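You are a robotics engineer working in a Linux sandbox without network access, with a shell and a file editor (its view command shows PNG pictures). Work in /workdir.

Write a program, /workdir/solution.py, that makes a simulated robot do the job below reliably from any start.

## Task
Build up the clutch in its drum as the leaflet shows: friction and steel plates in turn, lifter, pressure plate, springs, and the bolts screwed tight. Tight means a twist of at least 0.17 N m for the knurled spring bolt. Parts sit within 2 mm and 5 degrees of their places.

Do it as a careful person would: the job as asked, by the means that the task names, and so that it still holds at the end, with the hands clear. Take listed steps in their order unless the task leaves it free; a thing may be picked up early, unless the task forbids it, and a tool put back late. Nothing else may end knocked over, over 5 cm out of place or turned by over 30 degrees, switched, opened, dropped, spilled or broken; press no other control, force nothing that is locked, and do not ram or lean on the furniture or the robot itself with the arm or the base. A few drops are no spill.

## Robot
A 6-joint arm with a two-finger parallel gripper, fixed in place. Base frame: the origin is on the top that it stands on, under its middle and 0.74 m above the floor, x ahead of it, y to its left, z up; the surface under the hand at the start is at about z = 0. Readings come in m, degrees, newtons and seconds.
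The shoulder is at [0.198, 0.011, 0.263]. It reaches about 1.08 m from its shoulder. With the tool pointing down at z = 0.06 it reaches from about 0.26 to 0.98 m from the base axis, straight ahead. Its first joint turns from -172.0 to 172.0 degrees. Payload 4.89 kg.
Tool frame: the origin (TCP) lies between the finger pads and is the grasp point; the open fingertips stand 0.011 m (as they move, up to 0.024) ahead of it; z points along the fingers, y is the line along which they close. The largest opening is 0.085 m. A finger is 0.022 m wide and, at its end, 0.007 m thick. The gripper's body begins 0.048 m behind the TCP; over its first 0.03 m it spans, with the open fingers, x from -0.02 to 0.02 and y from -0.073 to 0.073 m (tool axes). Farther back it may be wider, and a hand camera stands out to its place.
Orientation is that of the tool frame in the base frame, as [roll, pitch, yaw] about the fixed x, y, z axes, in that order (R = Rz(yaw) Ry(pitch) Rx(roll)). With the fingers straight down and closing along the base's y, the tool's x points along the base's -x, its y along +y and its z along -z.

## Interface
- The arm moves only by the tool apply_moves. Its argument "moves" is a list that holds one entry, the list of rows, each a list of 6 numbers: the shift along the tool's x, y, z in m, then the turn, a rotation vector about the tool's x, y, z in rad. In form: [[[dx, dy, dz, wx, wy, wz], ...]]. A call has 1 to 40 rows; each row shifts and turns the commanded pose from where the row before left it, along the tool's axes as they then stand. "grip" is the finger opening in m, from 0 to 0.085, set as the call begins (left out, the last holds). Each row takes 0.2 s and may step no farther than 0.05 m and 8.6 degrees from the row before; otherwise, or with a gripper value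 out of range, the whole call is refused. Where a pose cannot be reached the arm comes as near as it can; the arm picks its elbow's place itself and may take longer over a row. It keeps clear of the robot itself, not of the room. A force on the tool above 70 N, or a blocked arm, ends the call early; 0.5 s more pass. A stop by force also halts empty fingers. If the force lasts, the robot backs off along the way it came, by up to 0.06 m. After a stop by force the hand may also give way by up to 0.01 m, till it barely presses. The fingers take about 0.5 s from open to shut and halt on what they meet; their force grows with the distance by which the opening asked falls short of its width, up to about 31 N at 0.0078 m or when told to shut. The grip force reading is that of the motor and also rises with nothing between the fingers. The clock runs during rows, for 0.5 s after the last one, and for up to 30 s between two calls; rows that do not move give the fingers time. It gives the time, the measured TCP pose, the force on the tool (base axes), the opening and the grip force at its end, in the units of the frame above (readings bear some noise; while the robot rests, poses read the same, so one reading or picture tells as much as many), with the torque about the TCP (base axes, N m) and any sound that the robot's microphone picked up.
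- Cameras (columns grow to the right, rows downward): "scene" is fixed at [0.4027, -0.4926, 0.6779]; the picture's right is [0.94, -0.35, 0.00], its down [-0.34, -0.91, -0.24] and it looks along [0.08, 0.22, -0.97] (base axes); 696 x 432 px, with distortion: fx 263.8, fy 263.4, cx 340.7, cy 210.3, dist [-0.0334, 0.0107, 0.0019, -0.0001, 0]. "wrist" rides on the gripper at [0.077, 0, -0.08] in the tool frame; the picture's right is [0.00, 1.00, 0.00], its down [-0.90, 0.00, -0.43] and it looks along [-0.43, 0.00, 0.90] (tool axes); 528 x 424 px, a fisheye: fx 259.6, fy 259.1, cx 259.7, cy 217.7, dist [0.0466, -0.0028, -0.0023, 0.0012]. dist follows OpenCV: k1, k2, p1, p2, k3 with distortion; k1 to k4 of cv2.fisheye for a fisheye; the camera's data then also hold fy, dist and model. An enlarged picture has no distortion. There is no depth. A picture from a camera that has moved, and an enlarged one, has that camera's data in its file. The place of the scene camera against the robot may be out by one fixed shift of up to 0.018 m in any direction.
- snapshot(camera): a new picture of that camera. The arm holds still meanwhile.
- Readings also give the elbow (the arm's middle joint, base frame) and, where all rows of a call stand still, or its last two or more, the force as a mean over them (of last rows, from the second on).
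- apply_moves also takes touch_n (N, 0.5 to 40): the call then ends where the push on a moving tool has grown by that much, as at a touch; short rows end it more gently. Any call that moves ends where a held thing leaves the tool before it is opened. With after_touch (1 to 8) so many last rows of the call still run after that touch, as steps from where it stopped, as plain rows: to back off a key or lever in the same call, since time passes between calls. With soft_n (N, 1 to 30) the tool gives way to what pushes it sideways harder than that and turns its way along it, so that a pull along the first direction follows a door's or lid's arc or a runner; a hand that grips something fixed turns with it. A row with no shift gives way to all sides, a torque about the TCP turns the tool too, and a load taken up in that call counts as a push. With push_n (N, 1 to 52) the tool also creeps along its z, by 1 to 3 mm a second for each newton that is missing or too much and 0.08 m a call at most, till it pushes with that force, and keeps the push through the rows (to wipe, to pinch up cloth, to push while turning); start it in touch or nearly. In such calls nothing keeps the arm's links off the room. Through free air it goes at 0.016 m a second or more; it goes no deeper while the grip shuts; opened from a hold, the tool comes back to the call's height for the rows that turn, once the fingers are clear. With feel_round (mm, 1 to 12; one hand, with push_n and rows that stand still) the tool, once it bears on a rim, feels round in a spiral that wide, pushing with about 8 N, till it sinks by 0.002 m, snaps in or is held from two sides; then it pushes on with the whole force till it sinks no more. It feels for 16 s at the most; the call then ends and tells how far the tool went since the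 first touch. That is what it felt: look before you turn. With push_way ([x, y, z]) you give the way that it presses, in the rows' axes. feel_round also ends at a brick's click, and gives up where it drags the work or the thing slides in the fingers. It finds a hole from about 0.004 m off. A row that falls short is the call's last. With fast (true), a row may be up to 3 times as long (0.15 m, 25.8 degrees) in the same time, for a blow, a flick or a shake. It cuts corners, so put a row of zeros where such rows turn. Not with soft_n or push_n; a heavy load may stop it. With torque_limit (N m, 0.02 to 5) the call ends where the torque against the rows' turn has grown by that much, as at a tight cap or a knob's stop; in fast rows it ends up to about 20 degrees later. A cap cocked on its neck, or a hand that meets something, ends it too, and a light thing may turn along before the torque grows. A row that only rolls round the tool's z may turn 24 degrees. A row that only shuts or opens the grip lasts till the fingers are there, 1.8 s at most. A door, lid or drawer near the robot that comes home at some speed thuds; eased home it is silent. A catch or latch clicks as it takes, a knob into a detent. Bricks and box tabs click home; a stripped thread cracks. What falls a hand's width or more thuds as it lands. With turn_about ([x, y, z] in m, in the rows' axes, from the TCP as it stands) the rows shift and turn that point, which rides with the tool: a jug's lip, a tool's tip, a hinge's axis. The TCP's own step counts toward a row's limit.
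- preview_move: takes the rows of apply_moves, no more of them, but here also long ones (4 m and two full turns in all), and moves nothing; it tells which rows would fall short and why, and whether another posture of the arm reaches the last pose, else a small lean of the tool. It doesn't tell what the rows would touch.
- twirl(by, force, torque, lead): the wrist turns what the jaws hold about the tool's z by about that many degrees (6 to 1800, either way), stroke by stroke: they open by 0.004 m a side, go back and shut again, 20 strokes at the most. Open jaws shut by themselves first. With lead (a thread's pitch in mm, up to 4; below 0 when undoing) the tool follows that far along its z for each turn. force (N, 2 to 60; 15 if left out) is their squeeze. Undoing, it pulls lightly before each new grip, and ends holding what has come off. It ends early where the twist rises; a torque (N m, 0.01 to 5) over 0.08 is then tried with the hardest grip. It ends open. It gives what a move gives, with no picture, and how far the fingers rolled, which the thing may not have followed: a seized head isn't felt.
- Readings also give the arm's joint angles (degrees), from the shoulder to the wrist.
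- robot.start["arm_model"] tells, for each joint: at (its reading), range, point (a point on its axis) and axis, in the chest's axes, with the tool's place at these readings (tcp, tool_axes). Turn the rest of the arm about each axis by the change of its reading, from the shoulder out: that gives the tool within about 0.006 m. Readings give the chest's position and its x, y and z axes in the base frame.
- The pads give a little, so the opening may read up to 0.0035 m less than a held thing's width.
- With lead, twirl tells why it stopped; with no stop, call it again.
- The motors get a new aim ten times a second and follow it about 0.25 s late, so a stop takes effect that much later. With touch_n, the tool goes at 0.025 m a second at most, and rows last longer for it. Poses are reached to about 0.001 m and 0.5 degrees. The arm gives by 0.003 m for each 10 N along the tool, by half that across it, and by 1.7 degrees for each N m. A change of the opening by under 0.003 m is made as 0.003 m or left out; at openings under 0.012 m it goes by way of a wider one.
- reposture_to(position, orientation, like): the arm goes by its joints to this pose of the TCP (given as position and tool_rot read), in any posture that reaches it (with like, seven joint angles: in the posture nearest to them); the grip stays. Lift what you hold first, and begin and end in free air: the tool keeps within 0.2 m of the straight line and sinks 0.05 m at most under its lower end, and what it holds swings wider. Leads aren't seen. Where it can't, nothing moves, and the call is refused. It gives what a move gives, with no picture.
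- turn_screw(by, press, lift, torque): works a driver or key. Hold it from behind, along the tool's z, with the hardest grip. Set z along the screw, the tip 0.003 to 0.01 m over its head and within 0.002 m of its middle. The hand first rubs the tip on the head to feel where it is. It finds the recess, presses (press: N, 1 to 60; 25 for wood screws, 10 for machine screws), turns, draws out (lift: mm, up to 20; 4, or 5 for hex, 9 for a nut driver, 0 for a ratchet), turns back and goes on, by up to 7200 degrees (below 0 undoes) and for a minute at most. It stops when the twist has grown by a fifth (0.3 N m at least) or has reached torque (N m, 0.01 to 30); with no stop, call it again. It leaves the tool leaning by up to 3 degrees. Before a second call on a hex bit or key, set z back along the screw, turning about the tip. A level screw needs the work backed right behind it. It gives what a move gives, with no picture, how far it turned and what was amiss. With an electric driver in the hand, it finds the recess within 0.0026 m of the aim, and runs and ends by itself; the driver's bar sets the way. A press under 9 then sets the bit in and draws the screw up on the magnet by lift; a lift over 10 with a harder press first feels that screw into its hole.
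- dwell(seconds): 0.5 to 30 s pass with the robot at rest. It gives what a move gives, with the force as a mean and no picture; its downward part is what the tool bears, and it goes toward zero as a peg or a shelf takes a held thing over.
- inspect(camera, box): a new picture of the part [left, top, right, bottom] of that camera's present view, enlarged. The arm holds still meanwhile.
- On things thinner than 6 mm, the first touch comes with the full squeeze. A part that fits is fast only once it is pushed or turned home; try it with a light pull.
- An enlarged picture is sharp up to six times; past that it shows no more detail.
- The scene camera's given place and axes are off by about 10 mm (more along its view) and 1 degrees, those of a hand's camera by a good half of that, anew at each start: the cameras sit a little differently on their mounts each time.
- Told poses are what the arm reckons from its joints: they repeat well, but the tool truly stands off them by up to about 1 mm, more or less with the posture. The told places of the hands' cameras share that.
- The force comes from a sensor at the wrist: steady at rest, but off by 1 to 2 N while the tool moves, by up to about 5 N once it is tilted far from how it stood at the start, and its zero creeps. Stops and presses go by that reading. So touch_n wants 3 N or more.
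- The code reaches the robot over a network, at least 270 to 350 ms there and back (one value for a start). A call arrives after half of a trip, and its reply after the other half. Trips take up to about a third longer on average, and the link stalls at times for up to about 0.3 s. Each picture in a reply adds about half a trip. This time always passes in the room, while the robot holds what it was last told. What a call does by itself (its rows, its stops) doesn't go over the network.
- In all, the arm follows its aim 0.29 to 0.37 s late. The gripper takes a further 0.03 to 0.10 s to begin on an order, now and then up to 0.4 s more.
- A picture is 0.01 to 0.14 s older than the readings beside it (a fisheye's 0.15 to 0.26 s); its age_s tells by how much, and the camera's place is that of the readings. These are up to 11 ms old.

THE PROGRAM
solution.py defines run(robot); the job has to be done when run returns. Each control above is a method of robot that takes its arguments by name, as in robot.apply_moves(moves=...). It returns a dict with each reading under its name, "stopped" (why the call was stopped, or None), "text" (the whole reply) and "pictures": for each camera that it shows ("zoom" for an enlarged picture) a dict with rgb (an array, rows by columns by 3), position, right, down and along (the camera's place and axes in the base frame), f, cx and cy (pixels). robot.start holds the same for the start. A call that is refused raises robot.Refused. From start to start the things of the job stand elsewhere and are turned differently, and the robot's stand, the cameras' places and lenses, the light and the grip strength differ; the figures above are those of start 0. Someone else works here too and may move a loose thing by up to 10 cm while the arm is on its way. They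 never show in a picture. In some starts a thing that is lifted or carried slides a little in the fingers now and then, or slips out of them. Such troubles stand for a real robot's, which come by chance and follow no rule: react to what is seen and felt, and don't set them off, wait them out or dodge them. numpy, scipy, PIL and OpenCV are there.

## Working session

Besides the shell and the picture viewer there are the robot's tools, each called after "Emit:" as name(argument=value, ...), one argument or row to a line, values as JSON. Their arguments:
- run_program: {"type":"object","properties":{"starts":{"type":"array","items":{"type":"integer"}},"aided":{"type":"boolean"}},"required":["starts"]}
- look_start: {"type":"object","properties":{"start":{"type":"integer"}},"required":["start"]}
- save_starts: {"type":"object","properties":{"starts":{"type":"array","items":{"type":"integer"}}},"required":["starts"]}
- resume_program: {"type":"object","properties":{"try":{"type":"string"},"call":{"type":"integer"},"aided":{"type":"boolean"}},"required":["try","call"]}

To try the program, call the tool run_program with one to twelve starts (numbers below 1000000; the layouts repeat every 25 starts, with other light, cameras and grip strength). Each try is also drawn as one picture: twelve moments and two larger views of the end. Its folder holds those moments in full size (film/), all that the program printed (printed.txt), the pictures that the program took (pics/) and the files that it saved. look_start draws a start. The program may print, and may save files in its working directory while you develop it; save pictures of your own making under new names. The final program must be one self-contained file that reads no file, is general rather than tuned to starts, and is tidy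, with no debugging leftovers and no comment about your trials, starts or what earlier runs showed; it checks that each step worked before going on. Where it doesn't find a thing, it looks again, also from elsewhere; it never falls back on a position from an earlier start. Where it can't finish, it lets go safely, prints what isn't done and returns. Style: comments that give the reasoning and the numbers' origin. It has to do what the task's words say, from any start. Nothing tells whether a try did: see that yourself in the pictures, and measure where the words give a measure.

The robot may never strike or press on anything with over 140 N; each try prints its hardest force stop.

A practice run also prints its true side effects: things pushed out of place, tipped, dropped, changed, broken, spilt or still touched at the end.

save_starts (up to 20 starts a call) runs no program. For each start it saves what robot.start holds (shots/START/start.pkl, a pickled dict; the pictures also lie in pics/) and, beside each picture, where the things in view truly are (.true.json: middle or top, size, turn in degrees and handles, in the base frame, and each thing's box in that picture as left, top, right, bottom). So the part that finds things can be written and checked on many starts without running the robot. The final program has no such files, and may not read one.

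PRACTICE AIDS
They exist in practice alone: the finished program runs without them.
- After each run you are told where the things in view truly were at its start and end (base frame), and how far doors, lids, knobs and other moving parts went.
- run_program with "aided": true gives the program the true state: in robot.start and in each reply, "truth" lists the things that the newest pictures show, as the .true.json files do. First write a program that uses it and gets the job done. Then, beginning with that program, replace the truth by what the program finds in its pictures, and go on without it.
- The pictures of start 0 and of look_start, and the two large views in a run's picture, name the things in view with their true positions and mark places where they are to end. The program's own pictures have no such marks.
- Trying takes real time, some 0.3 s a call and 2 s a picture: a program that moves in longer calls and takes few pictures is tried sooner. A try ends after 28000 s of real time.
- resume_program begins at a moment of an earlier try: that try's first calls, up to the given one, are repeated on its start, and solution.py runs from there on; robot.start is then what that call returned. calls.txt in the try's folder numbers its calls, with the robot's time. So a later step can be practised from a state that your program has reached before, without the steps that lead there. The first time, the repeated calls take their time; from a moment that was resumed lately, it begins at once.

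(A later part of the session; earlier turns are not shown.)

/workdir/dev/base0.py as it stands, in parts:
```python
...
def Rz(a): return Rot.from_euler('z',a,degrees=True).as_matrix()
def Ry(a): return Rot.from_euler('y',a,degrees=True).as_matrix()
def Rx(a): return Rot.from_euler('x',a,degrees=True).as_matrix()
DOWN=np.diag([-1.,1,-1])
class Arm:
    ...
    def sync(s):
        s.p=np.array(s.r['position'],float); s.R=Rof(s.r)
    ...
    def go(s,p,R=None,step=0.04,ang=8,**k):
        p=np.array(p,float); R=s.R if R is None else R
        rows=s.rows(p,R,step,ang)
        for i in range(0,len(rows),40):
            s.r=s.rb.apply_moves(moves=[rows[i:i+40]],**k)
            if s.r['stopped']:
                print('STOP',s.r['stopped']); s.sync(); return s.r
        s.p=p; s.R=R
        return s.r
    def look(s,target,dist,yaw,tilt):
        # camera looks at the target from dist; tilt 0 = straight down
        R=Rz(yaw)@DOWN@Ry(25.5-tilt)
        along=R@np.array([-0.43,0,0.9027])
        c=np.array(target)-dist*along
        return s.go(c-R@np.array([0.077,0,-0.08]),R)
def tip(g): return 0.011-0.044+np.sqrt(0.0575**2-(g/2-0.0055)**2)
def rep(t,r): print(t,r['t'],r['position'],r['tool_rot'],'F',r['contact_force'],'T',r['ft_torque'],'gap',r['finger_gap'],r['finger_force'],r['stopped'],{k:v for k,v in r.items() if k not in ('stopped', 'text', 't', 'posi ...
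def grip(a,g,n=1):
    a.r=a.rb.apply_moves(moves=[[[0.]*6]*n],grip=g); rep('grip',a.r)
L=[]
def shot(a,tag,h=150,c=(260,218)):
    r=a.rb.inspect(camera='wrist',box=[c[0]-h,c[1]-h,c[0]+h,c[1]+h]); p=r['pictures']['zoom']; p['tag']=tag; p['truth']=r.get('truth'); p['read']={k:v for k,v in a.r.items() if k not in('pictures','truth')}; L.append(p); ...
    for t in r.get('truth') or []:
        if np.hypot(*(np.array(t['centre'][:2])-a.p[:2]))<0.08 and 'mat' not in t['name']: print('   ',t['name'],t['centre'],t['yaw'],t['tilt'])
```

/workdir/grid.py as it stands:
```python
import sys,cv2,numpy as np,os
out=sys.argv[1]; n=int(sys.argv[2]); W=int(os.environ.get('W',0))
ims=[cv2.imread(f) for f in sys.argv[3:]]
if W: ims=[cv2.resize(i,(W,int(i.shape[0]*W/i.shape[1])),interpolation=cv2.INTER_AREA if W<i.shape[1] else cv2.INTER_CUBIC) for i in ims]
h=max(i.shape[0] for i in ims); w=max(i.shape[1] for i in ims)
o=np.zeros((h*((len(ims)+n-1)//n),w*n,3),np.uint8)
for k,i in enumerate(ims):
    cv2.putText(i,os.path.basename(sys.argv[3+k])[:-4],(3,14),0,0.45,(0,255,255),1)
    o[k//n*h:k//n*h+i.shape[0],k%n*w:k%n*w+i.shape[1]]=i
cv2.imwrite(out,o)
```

View /workdir/pics/g.png

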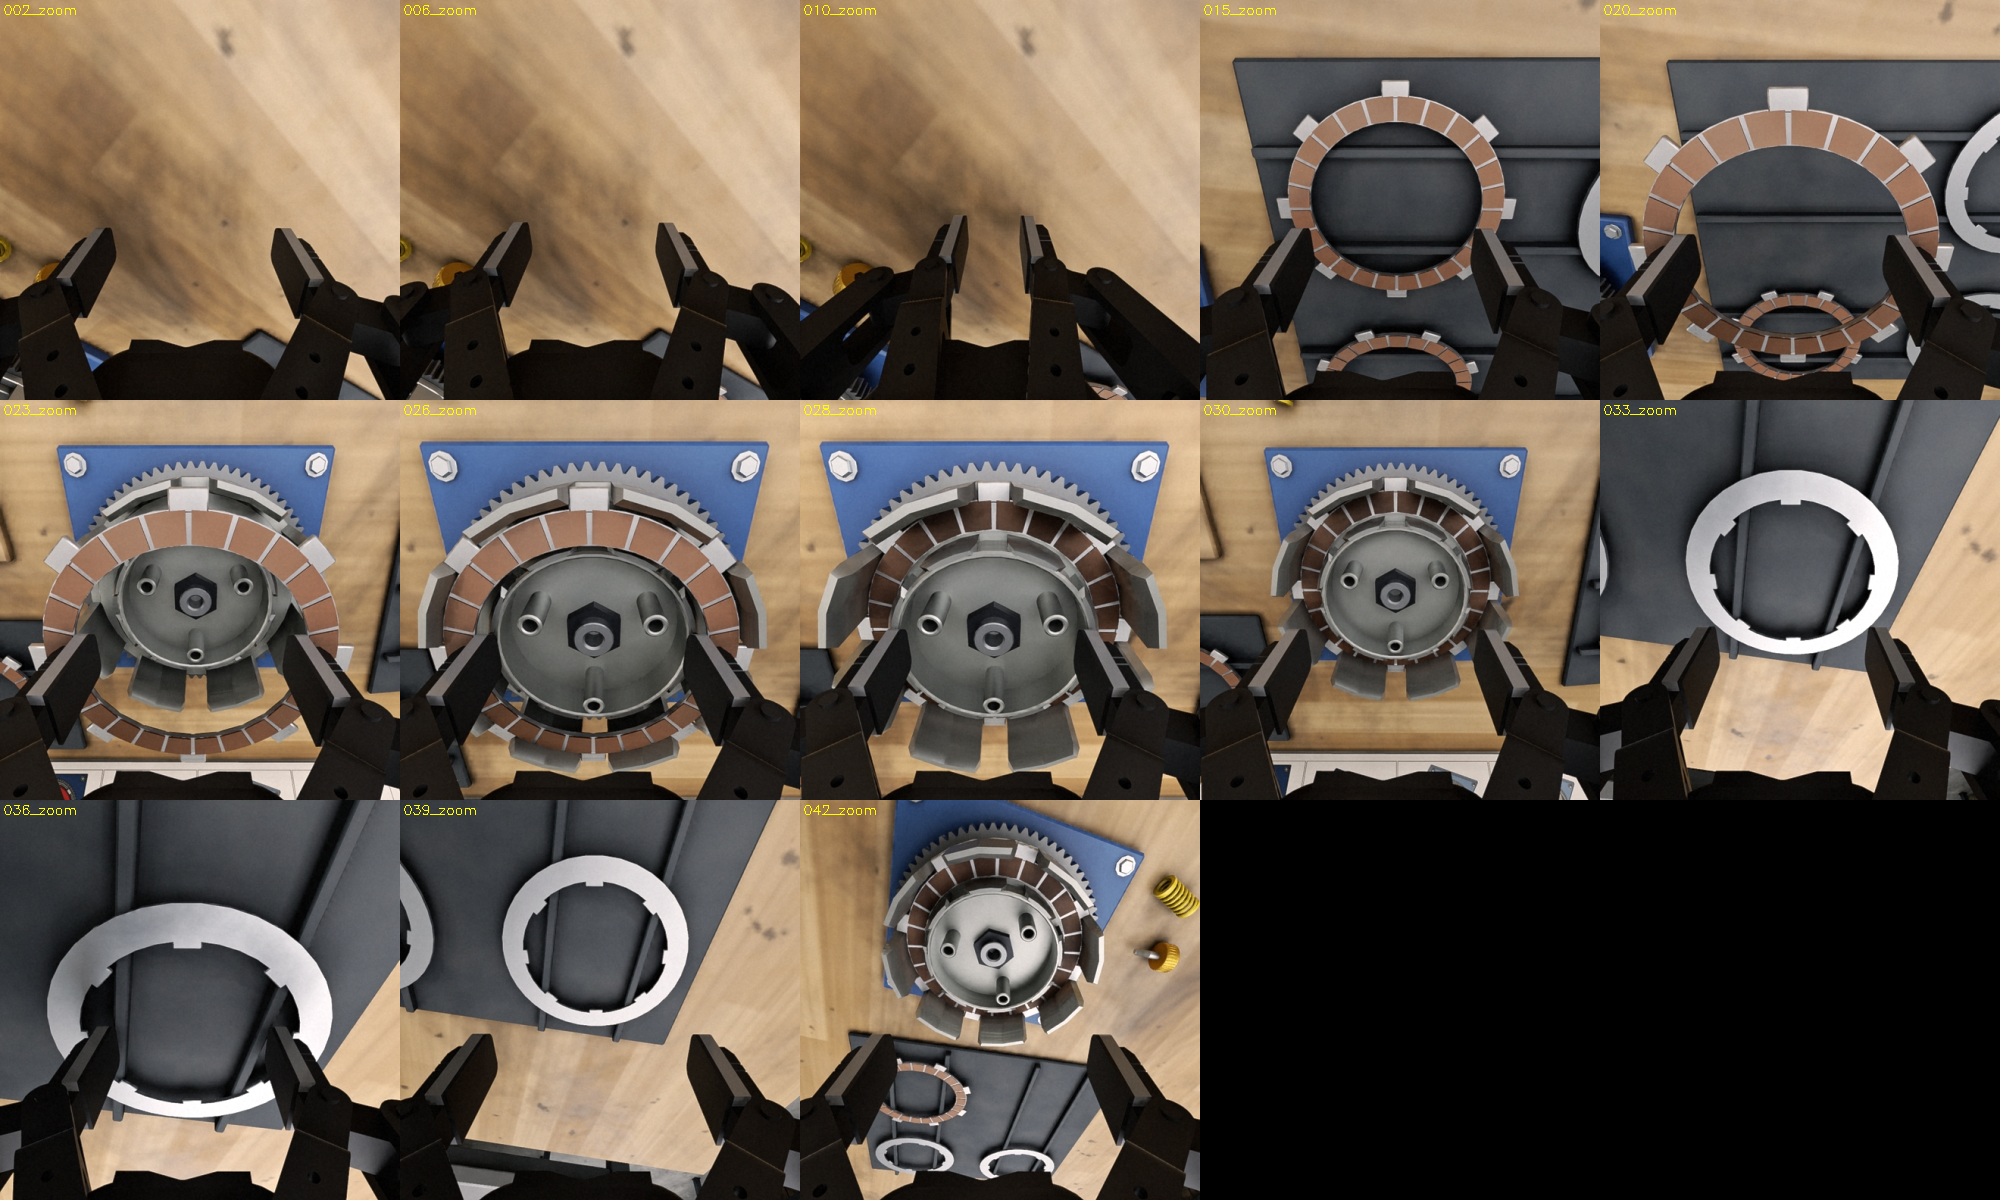

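```bash
cd /workdir; sed -i "s/r\['stopped'\],{k:v for k,v in r.items() if k not in (/(r['stopped'] or '')[:150],{k:v for k,v in r.items() if not k.startswith('stopped') and k not in (/; s/print('STOP',r\['stopped'\]); //; s/print('STOP',s.r\['stopped'\]); //" dev/base0.py; cat runs/006_start9/calls.txt | tr '\n' ';'
cat dev/base0.py - > solution.py <<'E'
def run(robot):
    a=Arm(robot)
    D=np.array([0.60789,0.23995,0]); Z=np.array([0,0,1.])
    def plate(P,pyaw,tyaw,g,lean=0):
        R=Rz(tyaw)@Rx(lean)@DOWN
        P=np.array(P)
        rep('above',a.go(P+Z*0.12,R,grip=g))
        a.go(P+Z*0.04)
        rep('down',a.go(P+Z*0.015,step=0.002,touch_n=3)); shot(a,'down')
        a.go(a.p+Z*0.0005)
        grip(a,0.085,3); shot(a,'g')
        rep('up',a.go(P+Z*0.11,step=0.02)); 
        R2=Rz(-135-pyaw)@R
        rep('over',a.go(D+Z*0.11,R2,step=0.04)); shot(a,'held'); grip(a,0.085,4)
        a.go(D+Z*0.09)
        rep('in',a.go(D+Z*0.062,step=0.002,touch_n=3)); shot(a,'in')
        a.go(a.p+Z*0.004)
        grip(a,g,3); shot(a,'rel')
        a.go(D+Z*0.12); grip(a,g,4)
    plate([0.7729,0.6206,0],-118,-28,0.068)
    plate([0.7965,0.3825,0],-107,-39,0.068)
E
```

```text
1 2.4 s apply_moves;2 2.8 s inspect;3 9.2 s apply_moves;4 11.0 s apply_moves;5 11.3 s inspect;6 16.6 s apply_moves;7 17.9 s apply_moves;8 18.3 s inspect;9 22.1 s apply_moves;10 23.5 s apply_moves;11 25.7 s apply_moves;12 26.0 s inspect;13 28.2 s apply_moves;14 29.9 s apply_moves;15 32.7 s apply_moves;16 33.1 s inspect;17 36.9 s apply_moves;18 37.2 s inspect;19 42.3 s apply_moves;20 42.6 s inspect;21 44.6 s apply_moves;22 45.0 s inspect;23 46.5 s apply_moves;24 46.8 s inspect;25 50.8 s apply_moves;26 51.1 s inspect;27 56.1 s apply_moves;28 56.5 s inspect;29 58.4 s apply_moves;30 61.0 s apply_moves;31 61.4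 s inspect;32 64.9 s apply_moves;33 65.2 s inspect;
```

Emit:
resume_program(
  try="runs/006_start9",
  call=24,
  aided=true,
)

```text
start 9: the program ran to its end; ended at 105 s after 38 calls; force stops 2, the hardest at 97 N; side effects: none; picture: runs/007_start9/film.png
truly, at the start (base frame, m): friction plate middle [0.665, 0.488, 0.016], turned -129.0 degrees; steel plate middle [0.772, 0.621, 0.015], turned -118.0 degrees; friction plate middle [0.796, 0.383, 0.016], turned -107.0 degrees; steel plate middle [0.903, 0.516, 0.015], turned -96.0 degrees; friction plate middle [0.551, 0.015, 0.016], turned -91.0 degrees; clutch lifter middle [0.38, 0.002, 0.014], turned 118.0 degrees; pressure plate middle [0.355, -0.139, 0.016], turned -159.0 degrees; clutch spring middle [0.473, 0.281, 0.008], turned -152.0 degrees; clutch spring middle [0.312, 0.203, 0.008], turned 111.0 degrees; clutch spring middle [0.238, 0.174, 0.008], turned -135.0 degrees; knurled spring bolt middle [0.403, 0.286, 0.012], turned 63.0 degrees; knurled spring bolt middle [0.345, 0.257, 0.012], turned 140.0 degrees; knurled spring bolt middle [0.499, 0.321, 0.012], turned -40.0 degrees; small parts stand middle [0.385, 0.103, 0.015], turned -135.0 degrees
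truly, at the end (base frame, m): friction plate middle [0.608, 0.241, 0.042], turned -135.0 degrees; steel plate middle [0.772, 0.621, 0.015], turned -118.0 degrees; friction plate middle [0.608, 0.241, 0.045], turned -135.0 degrees; steel plate middle [0.903, 0.516, 0.015], turned -96.0 degrees; friction plate middle [0.551, 0.015, 0.016], turned -91.0 degrees; clutch lifter middle [0.38, 0.002, 0.014], turned 118.0 degrees; pressure plate middle [0.355, -0.139, 0.016], turned -159.0 degrees; clutch spring middle [0.473, 0.281, 0.008], turned -152.0 degrees; clutch spring middle [0.312, 0.203, 0.008], turned 111.0 degrees; clutch spring middle [0.238, 0.174, 0.008], turned -135.0 degrees; knurled spring bolt middle [0.403, 0.286, 0.012], turned 63.0 degrees; knurled spring bolt middle [0.345, 0.257, 0.012], turned 140.0 degrees; knurled spring bolt middle [0.499, 0.321, 0.012], turned -40.0 degrees; ribbed drip mat middle [0.551, 0.015, 0.007], turned -135.0 degrees; small parts stand middle [0.385, 0.103, 0.015], turned -135.0 degrees; leaflet middle [0.83, 0.019, 0.133], turned -135.0 degrees
 far': '1, the hardest at 95 N'}
    friction plate [0.608, 0.241, 0.042] -135.0 0
grip 75.9 [0.6225, 0.2713, 0.0837] [177.8, -1.0, 139.8] F [4.8, 4.3, 0.8] T [0.22, -0.14, 0.02] gap 0.0704 3.4  {'mean force': [4.75, 4.09, 0.74], 'stops so far': '2, the hardest at 97 N'}
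above 78.1 [0.7962, 0.3827, 0.1199] [179.8, -0.2, 140.7] F [-0.3, -0.6, 0.0] T [0.09, -0.05, 0.01] gap 0.0688 0.0  {'stops so far': '2, the hardest at 97 N'}
down 82.8 [0.797, 0.3833, 0.0226] [179.7, -0.1, 140.7] F [0.0, -0.1, 0.0] T [0.02, 0.01, -0.01] gap 0.0688 0.0 stopped in row 12: the force on the tool changed by as much as was asked; the commanded pose now lies on the row's line, as far along as the tool got {'stops so far': '2, the hardest at 97 N'}
    friction plate [0.797, 0.384, 0.016] -107.0 0
grip 86.2 [0.7974, 0.3833, 0.0241] [179.7, -0.1, 140.7] F [0.2, 0.1, 0.2] T [0.0, 0.0, 0.0] gap 0.0852 0.1  {'mean force': [0.13, 0.18, -0.02], 'stops so far': '2, the hardest at 97 N'}
    friction plate [0.797, 0.384, 0.016] -106.0 0
up 88.7 [0.7967, 0.3817, 0.1107] [179.7, -0.1, 140.7] F [0.2, -0.1, -1.1] T [0.01, 0.03, 0.0] gap 0.0848 0.1  {'stops so far': '2, the hardest at 97 N'}
over 90.9 [0.6079, 0.2393, 0.1106] [179.7, 0.0, 112.9] F [0.3, -0.3, -1.2] T [0.04, 0.04, 0.0] gap 0.0848 0.1  {'stops so far': '2, the hardest at 97 N'}
    friction plate [0.608, 0.241, 0.042] -135.0 0
    friction plate [0.608, 0.24, 0.102] -134.0 0
grip 93.2 [0.6081, 0.2397, 0.1104] [179.9, 0.0, 113.0] F [-0.1, -0.1, -1.3] T [0.03, 0.0, -0.01] gap 0.0848 0.1  {'mean force': [0.25, -0.31, -0.95], 'stops so far': '2, the hardest at 97 N'}
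in 98.0 [0.6084, 0.2397, 0.0686] [-180.0, 0.0, 113.0] F [0.2, -0.4, 1.3] T [0.06, 0.03, 0.0] gap 0.0852 0.1 stopped in row 14: the force on the tool changed by as much as was asked; the commanded pose now lies on the row's line, as far along as the tool got {'stops so far': '2, the hardest at 97 N'}
    friction plate [0.608, 0.241, 0.042] -135.0 0
    friction plate [0.608, 0.24, 0.061] -134.0 1
grip 101.5 [0.6081, 0.2397, 0.0733] [-179.9, 0.0, 113.0] F [-0.3, -0.5, 1.6] T [-0.01, 0.1, 0.01] gap 0.068 0.7  {'mean force': [-0.38, -0.47, 1.25], 'stops so far': '2, the hardest at 97 N'}
    friction plate [0.608, 0.241, 0.042] -135.0 0
    friction plate [0.608, 0.241, 0.045] -135.0 0
grip 105.2 [0.6071, 0.239, 0.1194] [179.9, 0.0, 113.0] F [0.7, 0.3, -1.1] T [-0.04, 0.11, -0.01] gap 0.068 0.1  {'mean force': [0.59, 0.22, -1.07], 'stops so far': '2, the hardest at 97 N'}
```

```bash
cd /workdir; d=$(ls -d runs/*|tail -1); head -22 $d/printed.txt ; W=400 python3 grid.py pics/g.png 5 $d/pics/*zoom.png
```

```text
above 50.2 [0.7613, 0.5974, 0.1184] [179.9, 0.1, 151.1] F [0.4, -0.7, -0.3] T [0.1, 0.06, 0.01] gap 0.068 0.0  {'out of reach, approached as far as the arm can': 'row 11 (row 11: joint 3 at its end (1 is at the shoulder); short by 0.026 m and 1.0 degrees)'}
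down 53.6 [0.7615, 0.5972, 0.0324] [-180.0, 0.1, 151.1] F [0.1, -0.1, 0.8] T [0.01, -0.01, 0.01] gap 0.068 0.9 stopped in row 5: the force on the tool changed by as much as was asked; the commanded pose now lies on the row's line, as far along as the tool got 
    steel plate [0.772, 0.621, 0.015] -118.0 0
grip 57.0 [0.7616, 0.5972, 0.0324] [179.9, 0.1, 151.1] F [-0.2, -0.1, 0.1] T [0.01, -0.03, 0.0] gap 0.0852 0.1  {'mean force': [-0.18, -0.17, 0.24]}
    steel plate [0.772, 0.621, 0.015] -118.0 0
up 58.9 [0.7643, 0.604, 0.0564] [179.7, 0.3, 151.0] F [-0.1, -0.2, -0.8] T [0.02, -0.01, -0.02] gap 0.0852 0.1  {'out of reach, approached as far as the arm can': 'row 2 (row 2: joint 3 at its end (1 is at the shoulder); short by 0.009 m and 0.0 degrees)'}
over 62.0 [0.6386, 0.3132, 0.0614] [179.6, 0.1, 138.2] F [-5.7, -2.7, 11.5] T [-0.38, 0.33, -0.12] gap 0.0776 7.9 stopped in row 10: the force on the tool passed its limit at 95 N (the readings are from after the stop); the commanded pose is now the measured one {'stops so far': '1, the hardest at 95 N'}
    friction plate [0.608, 0.241, 0.042] -135.0 0
grip 64.2 [0.6478, 0.3323, 0.065] [179.8, 0.0, 140.1] F [-3.8, -28.8, 10.5] T [-0.51, 0.4, 0.79] gap 0.0856 0.4  {'mean force': [-3.95, -29.53, 10.89], 'stops so far': '1, the hardest at 95 N'}
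in 68.6 [0.6191, 0.2689, 0.0743] [178.1, -0.4, 139.0] F [1.5, 1.4, 0.0] T [-0.02, 0.09, -0.01] gap 0.0852 0.2 stopped in row 10: the force on the tool changed by as much as was asked; the commanded pose now lies on the row's line, as far along as the tool got {'stops so far': '1, the hardest at 95 N'}
    friction plate [0.608, 0.241, 0.042] -135.0 0
grip 72.1 [0.6216, 0.2717, 0.0808] [177.4, -0.3, 139.2] F [7.7, 8.0, 2.0] T [0.23, -0.2, 0.07] gap 0.0708 6.3  {'mean force': [6.6, 6.87, 1.53], 'stops so far': '1, the hardest at 95 N'}
    friction plate [0.608, 0.241, 0.042] -135.0 0
grip 75.9 [0.6225, 0.2713, 0.0837] [177.8, -1.0, 139.8] F [4.8, 4.3, 0.8] T [0.22, -0.14, 0.02] gap 0.0704 3.4  {'mean force': [4.75, 4.09, 0.74], 'stops so far': '2, the hardest at 97 N'}
above 78.1 [0.7962, 0.3827, 0.1199] [179.8, -0.2, 140.7] F [-0.3, -0.6, 0.0] T [0.09, -0.05, 0.01] gap 0.0688 0.0  {'stops so far': '2, the hardest at 97 N'}
down 82.8 [0.797, 0.3833, 0.0226] [179.7, -0.1, 140.7] F [0.0, -0.1, 0.0] T [0.02, 0.01, -0.01] gap 0.0688 0.0 stopped in row 12: the force on the tool changed by as much as was asked; the commanded pose now lies on the row's line, as far along as the tool got {'stops so far': '2, the hardest at 97 N'}
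    friction plate [0.797, 0.384, 0.016] -107.0 0
grip 86.2 [0.7974, 0.3833, 0.0241] [179.7, -0.1, 140.7] F [0.2, 0.1, 0.2] T [0.0, 0.0, 0.0] gap 0.0852 0.1  {'mean force': [0.13, 0.18, -0.02], 'stops so far': '2, the hardest at 97 N'}
    friction plate [0.797, 0.384, 0.016] -106.0 0
up 88.7 [0.7967, 0.3817, 0.1107] [179.7, -0.1, 140.7] F [0.2, -0.1, -1.1] T [0.01, 0.03, 0.0] gap 0.0848 0.1  {'stops so far': '2, the hardest at 97 N'}
over 90.9 [0.6079, 0.2393, 0.1106] [179.7, 0.0, 112.9] F [0.3, -0.3, -1.2] T [0.04, 0.04, 0.0] gap 0.0848 0.1  {'stops so far': '2, the hardest at 97 N'}
    friction plate [0.608, 0.241, 0.042] -135.0 0
```

View /workdir/pics/g.png

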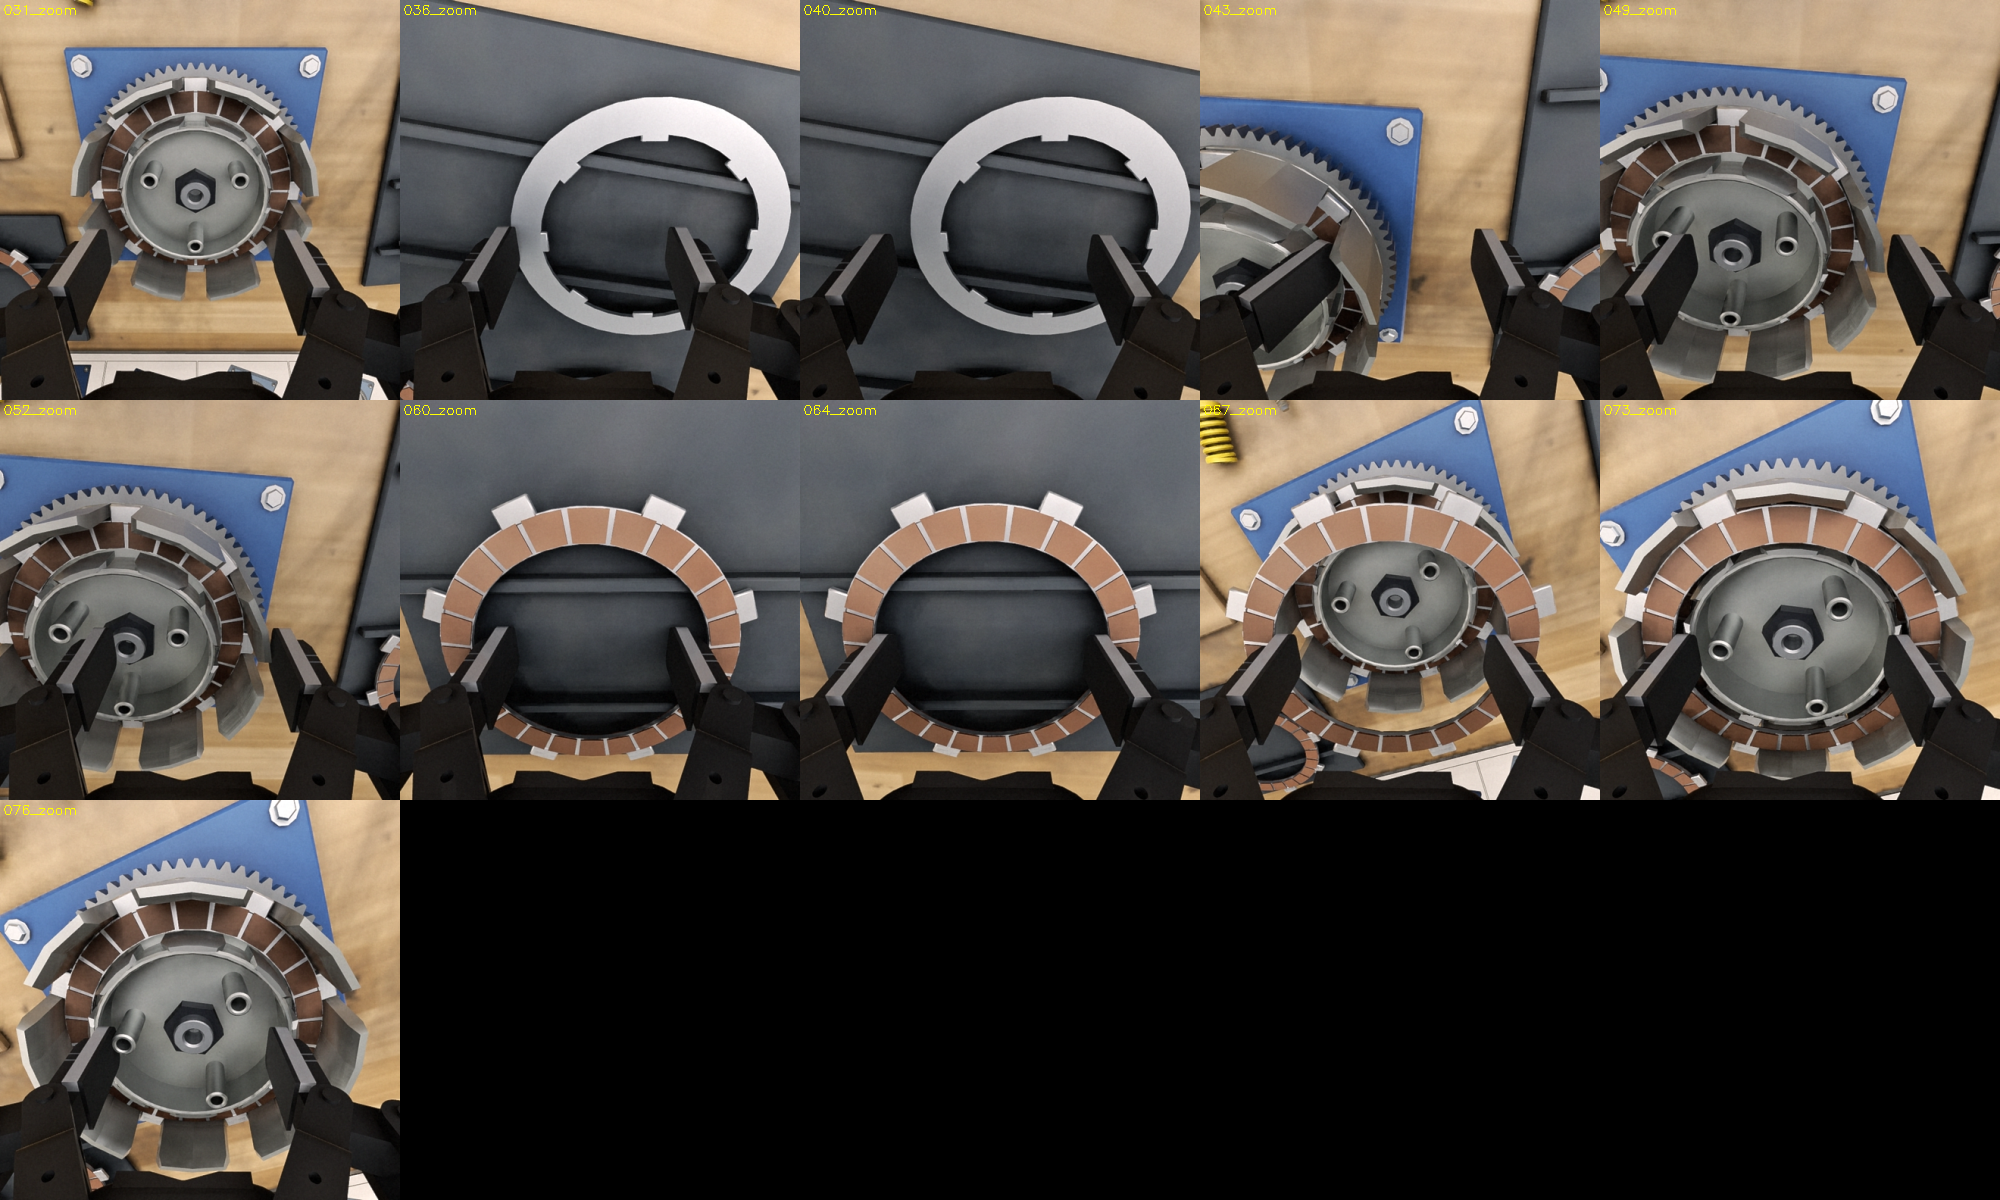

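```bash
cd /workdir; cat dev/base0.py - > solution.py <<'E'
def run(robot):
    a=Arm(robot); sc=robot.start['pictures']['scene']; Z=np.array([0,0,1.])
    def sshot(X,h,tag):
        q=X-sc['position']; u=sc['f']*q@sc['right']/(q@sc['along'])+sc['cx']; v=sc['f']*q@sc['down']/(q@sc['along'])+sc['cy']
        r=robot.inspect(camera='scene',box=[int(u-h*1.6),int(max(0,v-h)),int(u+h*1.6),int(v+h)]); p=r['pictures']['zoom']; p['tag']=tag; p['read']={k:v for k,v in a.r.items() if k not in('pictures','truth')}; L.append(p)
    H=sc['position']+0.46*(sc['along']-0.3*sc['down'])/np.hypot(1,0.3); print(H)
    d=(H-sc['position'])/0.46
    z=-Z+d*d[2]; z/=np.linalg.norm(z)
    R=np.c_[d,np.cross(z,d),z]
    a.go(a.p,Rz(60)@DOWN)
    for g in (0.085,0.03):
        rep('h',a.go(H+z*0.05,R,grip=g)); sshot(H,100,'side'); sshot(H+z*0.04,40,'sidez')
    R=R@Rz(90)
    rep('h',a.go(H+z*0.05,R,grip=g)); sshot(H,100,'edge')
    a.go([0.4,0.1,0.3],DOWN,grip=0.085)
    rep('p',a.look([0.12,0,0.03],0.42,180,35)); shot(a,'plat',180)
    rep('p',a.look([0.12,0,0.03],0.35,140,55)); shot(a,'plat',180)
    a.go([0.5,0.25,0.3],Rz(60)@DOWN)
    rep('arm',a.go([0.72,0.1,0.12],Rz(0)@Ry(-45)@DOWN)); r=robot.snapshot(camera='scene'); p=r['pictures']['scene']; p['tag']='arm'; p['read']={k:v for k,v in a.r.items() if k not in('pictures','truth')}; L.append(p)
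    rep('arm',a.go([0.5,0.15,0.05],DOWN)); r=robot.snapshot(camera='scene'); p=r['pictures']['scene']; p['tag']='arm'; p['read']={k:v for k,v in a.r.items() if k not in('pictures','truth')}; L.append(p)
    pickle.dump(L,open('L.pkl','wb'))
    T=np.array([0.5,0.15,0.05])
    for i in range(3): grip(a,0.085,2)
    for i in range(4):
        a.sync(); rep('fix',a.go(T,DOWN)); 
    grip(a,0.085,2)
    for i in range(8):
        rep('step',a.go(a.p+[0.0002,0.0002,0.0002]))
    for i in range(6):
        rep('step',a.go(a.p-[0.0002,0.0002,0.0002]))
    print(robot.preview_move(moves=[[[-0.6,0,0,0,0,0]]]))
E
```

```text
(no output)
```

Emit:
run_program(
  starts=[9],
)

```text
start 9: the program ran to its end; ended at 61 s after 42 calls; force stops 0; side effects: none; picture: runs/008_start9/film.png
truly, at the start (base frame, m): friction plate middle [0.665, 0.488, 0.016], turned -129.0 degrees; steel plate middle [0.772, 0.621, 0.015], turned -118.0 degrees; friction plate middle [0.796, 0.383, 0.016], turned -107.0 degrees; steel plate middle [0.903, 0.516, 0.015], turned -96.0 degrees; friction plate middle [0.551, 0.015, 0.016], turned -91.0 degrees; clutch lifter middle [0.38, 0.002, 0.014], turned 118.0 degrees; pressure plate middle [0.355, -0.139, 0.016], turned -159.0 degrees; clutch spring middle [0.473, 0.281, 0.008], turned -152.0 degrees; clutch spring middle [0.312, 0.203, 0.008], turned 111.0 degrees; clutch spring middle [0.238, 0.174, 0.008], turned -135.0 degrees; knurled spring bolt middle [0.403, 0.286, 0.012], turned 63.0 degrees; knurled spring bolt middle [0.345, 0.257, 0.012], turned 140.0 degrees; knurled spring bolt middle [0.499, 0.321, 0.012], turned -40.0 degrees; small parts stand middle [0.385, 0.103, 0.015], turned -135.0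 degrees
truly, at the end (base frame, m): friction plate middle [0.665, 0.488, 0.016], turned -129.0 degrees; steel plate middle [0.772, 0.621, 0.015], turned -118.0 degrees; friction plate middle [0.796, 0.383, 0.016], turned -107.0 degrees; steel plate middle [0.903, 0.516, 0.015], turned -96.0 degrees; friction plate middle [0.551, 0.015, 0.016], turned -91.0 degrees; clutch lifter middle [0.38, 0.002, 0.014], turned 118.0 degrees; pressure plate middle [0.355, -0.139, 0.016], turned -159.0 degrees; clutch spring middle [0.473, 0.281, 0.008], turned -152.0 degrees; clutch spring middle [0.312, 0.203, 0.008], turned 111.0 degrees; clutch spring middle [0.238, 0.174, 0.008], turned -135.0 degrees; knurled spring bolt middle [0.403, 0.286, 0.012], turned 63.0 degrees; knurled spring bolt middle [0.345, 0.257, 0.012], turned 140.0 degrees; knurled spring bolt middle [0.499, 0.321, 0.012], turned -40.0 degrees; small parts stand middle [0.385, 0.103, 0.015], turned -135.0 degrees; ribbed drip mat middle [0.551, 0.015, 0.007], turned -135.0 degrees; leaflet middle [0.83, 0.019, 0.133], turned -135.0 degrees
0.01, 0.08, 0.01] gap 0.0852 0.1  
fix 39.5 [0.4999, 0.1497, 0.0498] [-179.8, 0.1, 179.6] F [0.9, -0.2, -0.6] T [0.03, 0.14, 0.01] gap 0.0852 0.0  
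fix 40.8 [0.5005, 0.1505, 0.0498] [179.8, -0.3, -179.9] F [0.0, -0.3, 0.0] T [0.04, 0.02, 0.01] gap 0.0852 0.0  
fix 41.9 [0.4997, 0.1497, 0.051] [-179.8, 0.1, -179.9] F [0.9, -0.4, -0.5] T [0.05, 0.12, 0.0] gap 0.0852 0.1  
grip 43.3 [0.4997, 0.1498, 0.0509] [-179.8, 0.1, -179.9] F [0.8, -0.1, -0.4] T [0.02, 0.12, -0.01] gap 0.0852 0.1  {'mean force': [0.79, -0.22, -0.55]}
step 44.6 [0.4997, 0.1498, 0.0509] [-179.8, 0.1, -179.9] F [0.6, -0.1, -0.4] T [0.0, 0.09, -0.01] gap 0.0852 0.0  
step 45.8 [0.5005, 0.1504, 0.0508] [-179.8, 0.1, -179.9] F [0.2, -0.5, -0.8] T [0.08, 0.04, 0.0] gap 0.0852 0.0  
step 47.0 [0.5005, 0.1503, 0.0509] [-179.8, 0.1, -179.9] F [0.4, -0.3, -0.6] T [0.05, 0.05, 0.0] gap 0.0852 0.1  
step 48.2 [0.5005, 0.1503, 0.0509] [-179.8, 0.1, -179.9] F [0.4, -0.3, -0.7] T [0.04, 0.05, 0.0] gap 0.0852 0.1  
step 49.4 [0.5012, 0.1508, 0.0516] [-179.8, 0.1, -179.9] F [0.6, -0.1, -0.9] T [0.0, 0.08, -0.01] gap 0.0852 0.1  
step 50.6 [0.5011, 0.1506, 0.0513] [-179.8, 0.1, -179.9] F [0.5, 0.0, -1.0] T [-0.01, 0.07, -0.01] gap 0.0852 0.0  
step 51.8 [0.5011, 0.1506, 0.0513] [-179.8, 0.1, -179.9] F [0.5, 0.2, -1.1] T [-0.03, 0.07, -0.01] gap 0.0852 0.1  
step 53.0 [0.5017, 0.1514, 0.0514] [-179.8, 0.1, -179.9] F [0.0, 0.1, -0.7] T [-0.04, 0.02, 0.0] gap 0.0852 0.0  
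step 54.2 [0.5017, 0.1514, 0.0519] [-179.8, 0.1, -179.9] F [-0.1, 0.1, -1.0] T [-0.02, -0.02, 0.0] gap 0.0852 0.0  
step 55.4 [0.5009, 0.1507, 0.052] [-179.8, 0.1, -179.9] F [0.0, 0.1, -0.8] T [-0.02, 0.01, 0.0] gap 0.0852 0.1  
step 56.6 [0.5009, 0.1506, 0.051] [-179.8, 0.1, -179.9] F [-0.1, -0.3, -0.6] T [0.04, -0.01, 0.0] gap 0.0852 0.0  
step 57.8 [0.5009, 0.1506, 0.0512] [-179.8, 0.1, -179.9] F [-0.1, -0.2, -0.6] T [0.03, -0.01, -0.01] gap 0.0852 0.0  
step 59.0 [0.5009, 0.1506, 0.0512] [-179.8, 0.1, -179.9] F [0.0, -0.2, -0.4] T [0.02, 0.0, 0.0] gap 0.0852 0.0  
step 60.2 [0.5002, 0.15, 0.0513] [-179.8, 0.1, -179.9] F [0.4, -0.3, -0.7] T [0.03, 0.07, -0.01] gap 0.0852 0.0  
{'stopped': None, 'text': 'would fall short: row 1 (row 1: joint 3 at its end (1 is at the shoulder); short by 0.125 m and 0.0 degrees; no clear posture reaches the last pose from here)', 'would fall short': 'row 1 (row 1: joint 3 at its end (1 is at the shoulder); short by 0.125 m and 0.0 degrees; no clear posture reaches the last pose from here)', 'pictures': {}}
```

```bash
cd /workdir; d=$(ls -d runs/*|tail -1); head -12 $d/printed.txt ; python3 grid.py pics/g.png 3 $d/pics/*zoom.png $(ls $d/pics/*scene.png | tail -2)
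```

```text
[0.34748523 0.18790502 0.31339841]
h 5.4 [0.3317, 0.2046, 0.2691] [-179.5, 27.7, -46.1] F [0.0, 1.5, -0.2] T [-0.18, 0.0, 0.06] gap 0.0852 0.0  
h 8.0 [0.3313, 0.2046, 0.2691] [-179.7, 27.6, -46.2] F [-0.2, 1.7, -0.2] T [-0.19, -0.02, 0.07] gap 0.03 0.1  {'mean force': [0.0, 1.65, -0.09]}
h 12.4 [0.3315, 0.2046, 0.269] [152.5, 0.0, -136.4] F [-0.6, 1.3, 0.3] T [-0.18, -0.09, 0.04] gap 0.03 0.1  
p 20.2 [0.2939, 0.0196, 0.3062] [177.1, 8.7, -32.0] F [0.3, 0.3, -0.7] T [-0.02, 0.06, 0.0] gap 0.0852 0.0  {'out of reach, approached as far as the arm can': 'row 20 (row 20: joint 6 at its end (1 is at the shoulder); short by 0.009 m and 8.0 degrees)'}
p 22.1 [0.2796, 0.0007, 0.2837] [178.0, 12.6, -41.1] F [-0.2, 0.6, -0.1] T [-0.08, -0.02, 0.01] gap 0.0852 0.1  {'out of reach, approached as far as the arm can': 'row 2 (row 2: joint 6 at its end (1 is at the shoulder); short by 0.02 m and 5.0 degrees)'}
arm 29.1 [0.7535, 0.2003, 0.2539] [-158.5, 54.9, -163.8] F [0.2, 0.1, -2.0] T [-0.04, -0.2, -0.03] gap 0.0852 0.1  
arm 31.8 [0.5528, 0.2318, 0.133] [-167.6, 11.5, -179.2] F [0.3, -0.4, -0.8] T [0.05, 0.02, 0.02] gap 0.0852 0.1  
grip 33.7 [0.5534, 0.2318, 0.1331] [-167.7, 11.4, -179.2] F [0.5, -0.5, -0.6] T [0.07, 0.05, 0.01] gap 0.0852 0.1  {'mean force': [0.25, -0.5, -0.59]}
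grip 35.1 [0.5534, 0.2318, 0.1331] [-167.7, 11.4, -179.2] F [0.2, -0.6, -0.4] T [0.08, 0.02, 0.02] gap 0.0852 0.0  {'mean force': [0.26, -0.5, -0.61]}
grip 36.5 [0.5534, 0.2318, 0.1331] [-167.7, 11.4, -179.2] F [0.3, -0.6, -0.5] T [0.08, 0.04, 0.02] gap 0.0852 0.1  {'mean force': [0.27, -0.51, -0.61]}
fix 38.3 [0.4999, 0.1496, 0.0499] [-179.9, 0.1, -179.8] F [0.5, 0.0, -0.4] T [0.01, 0.08, 0.01] gap 0.0852 0.1  
```

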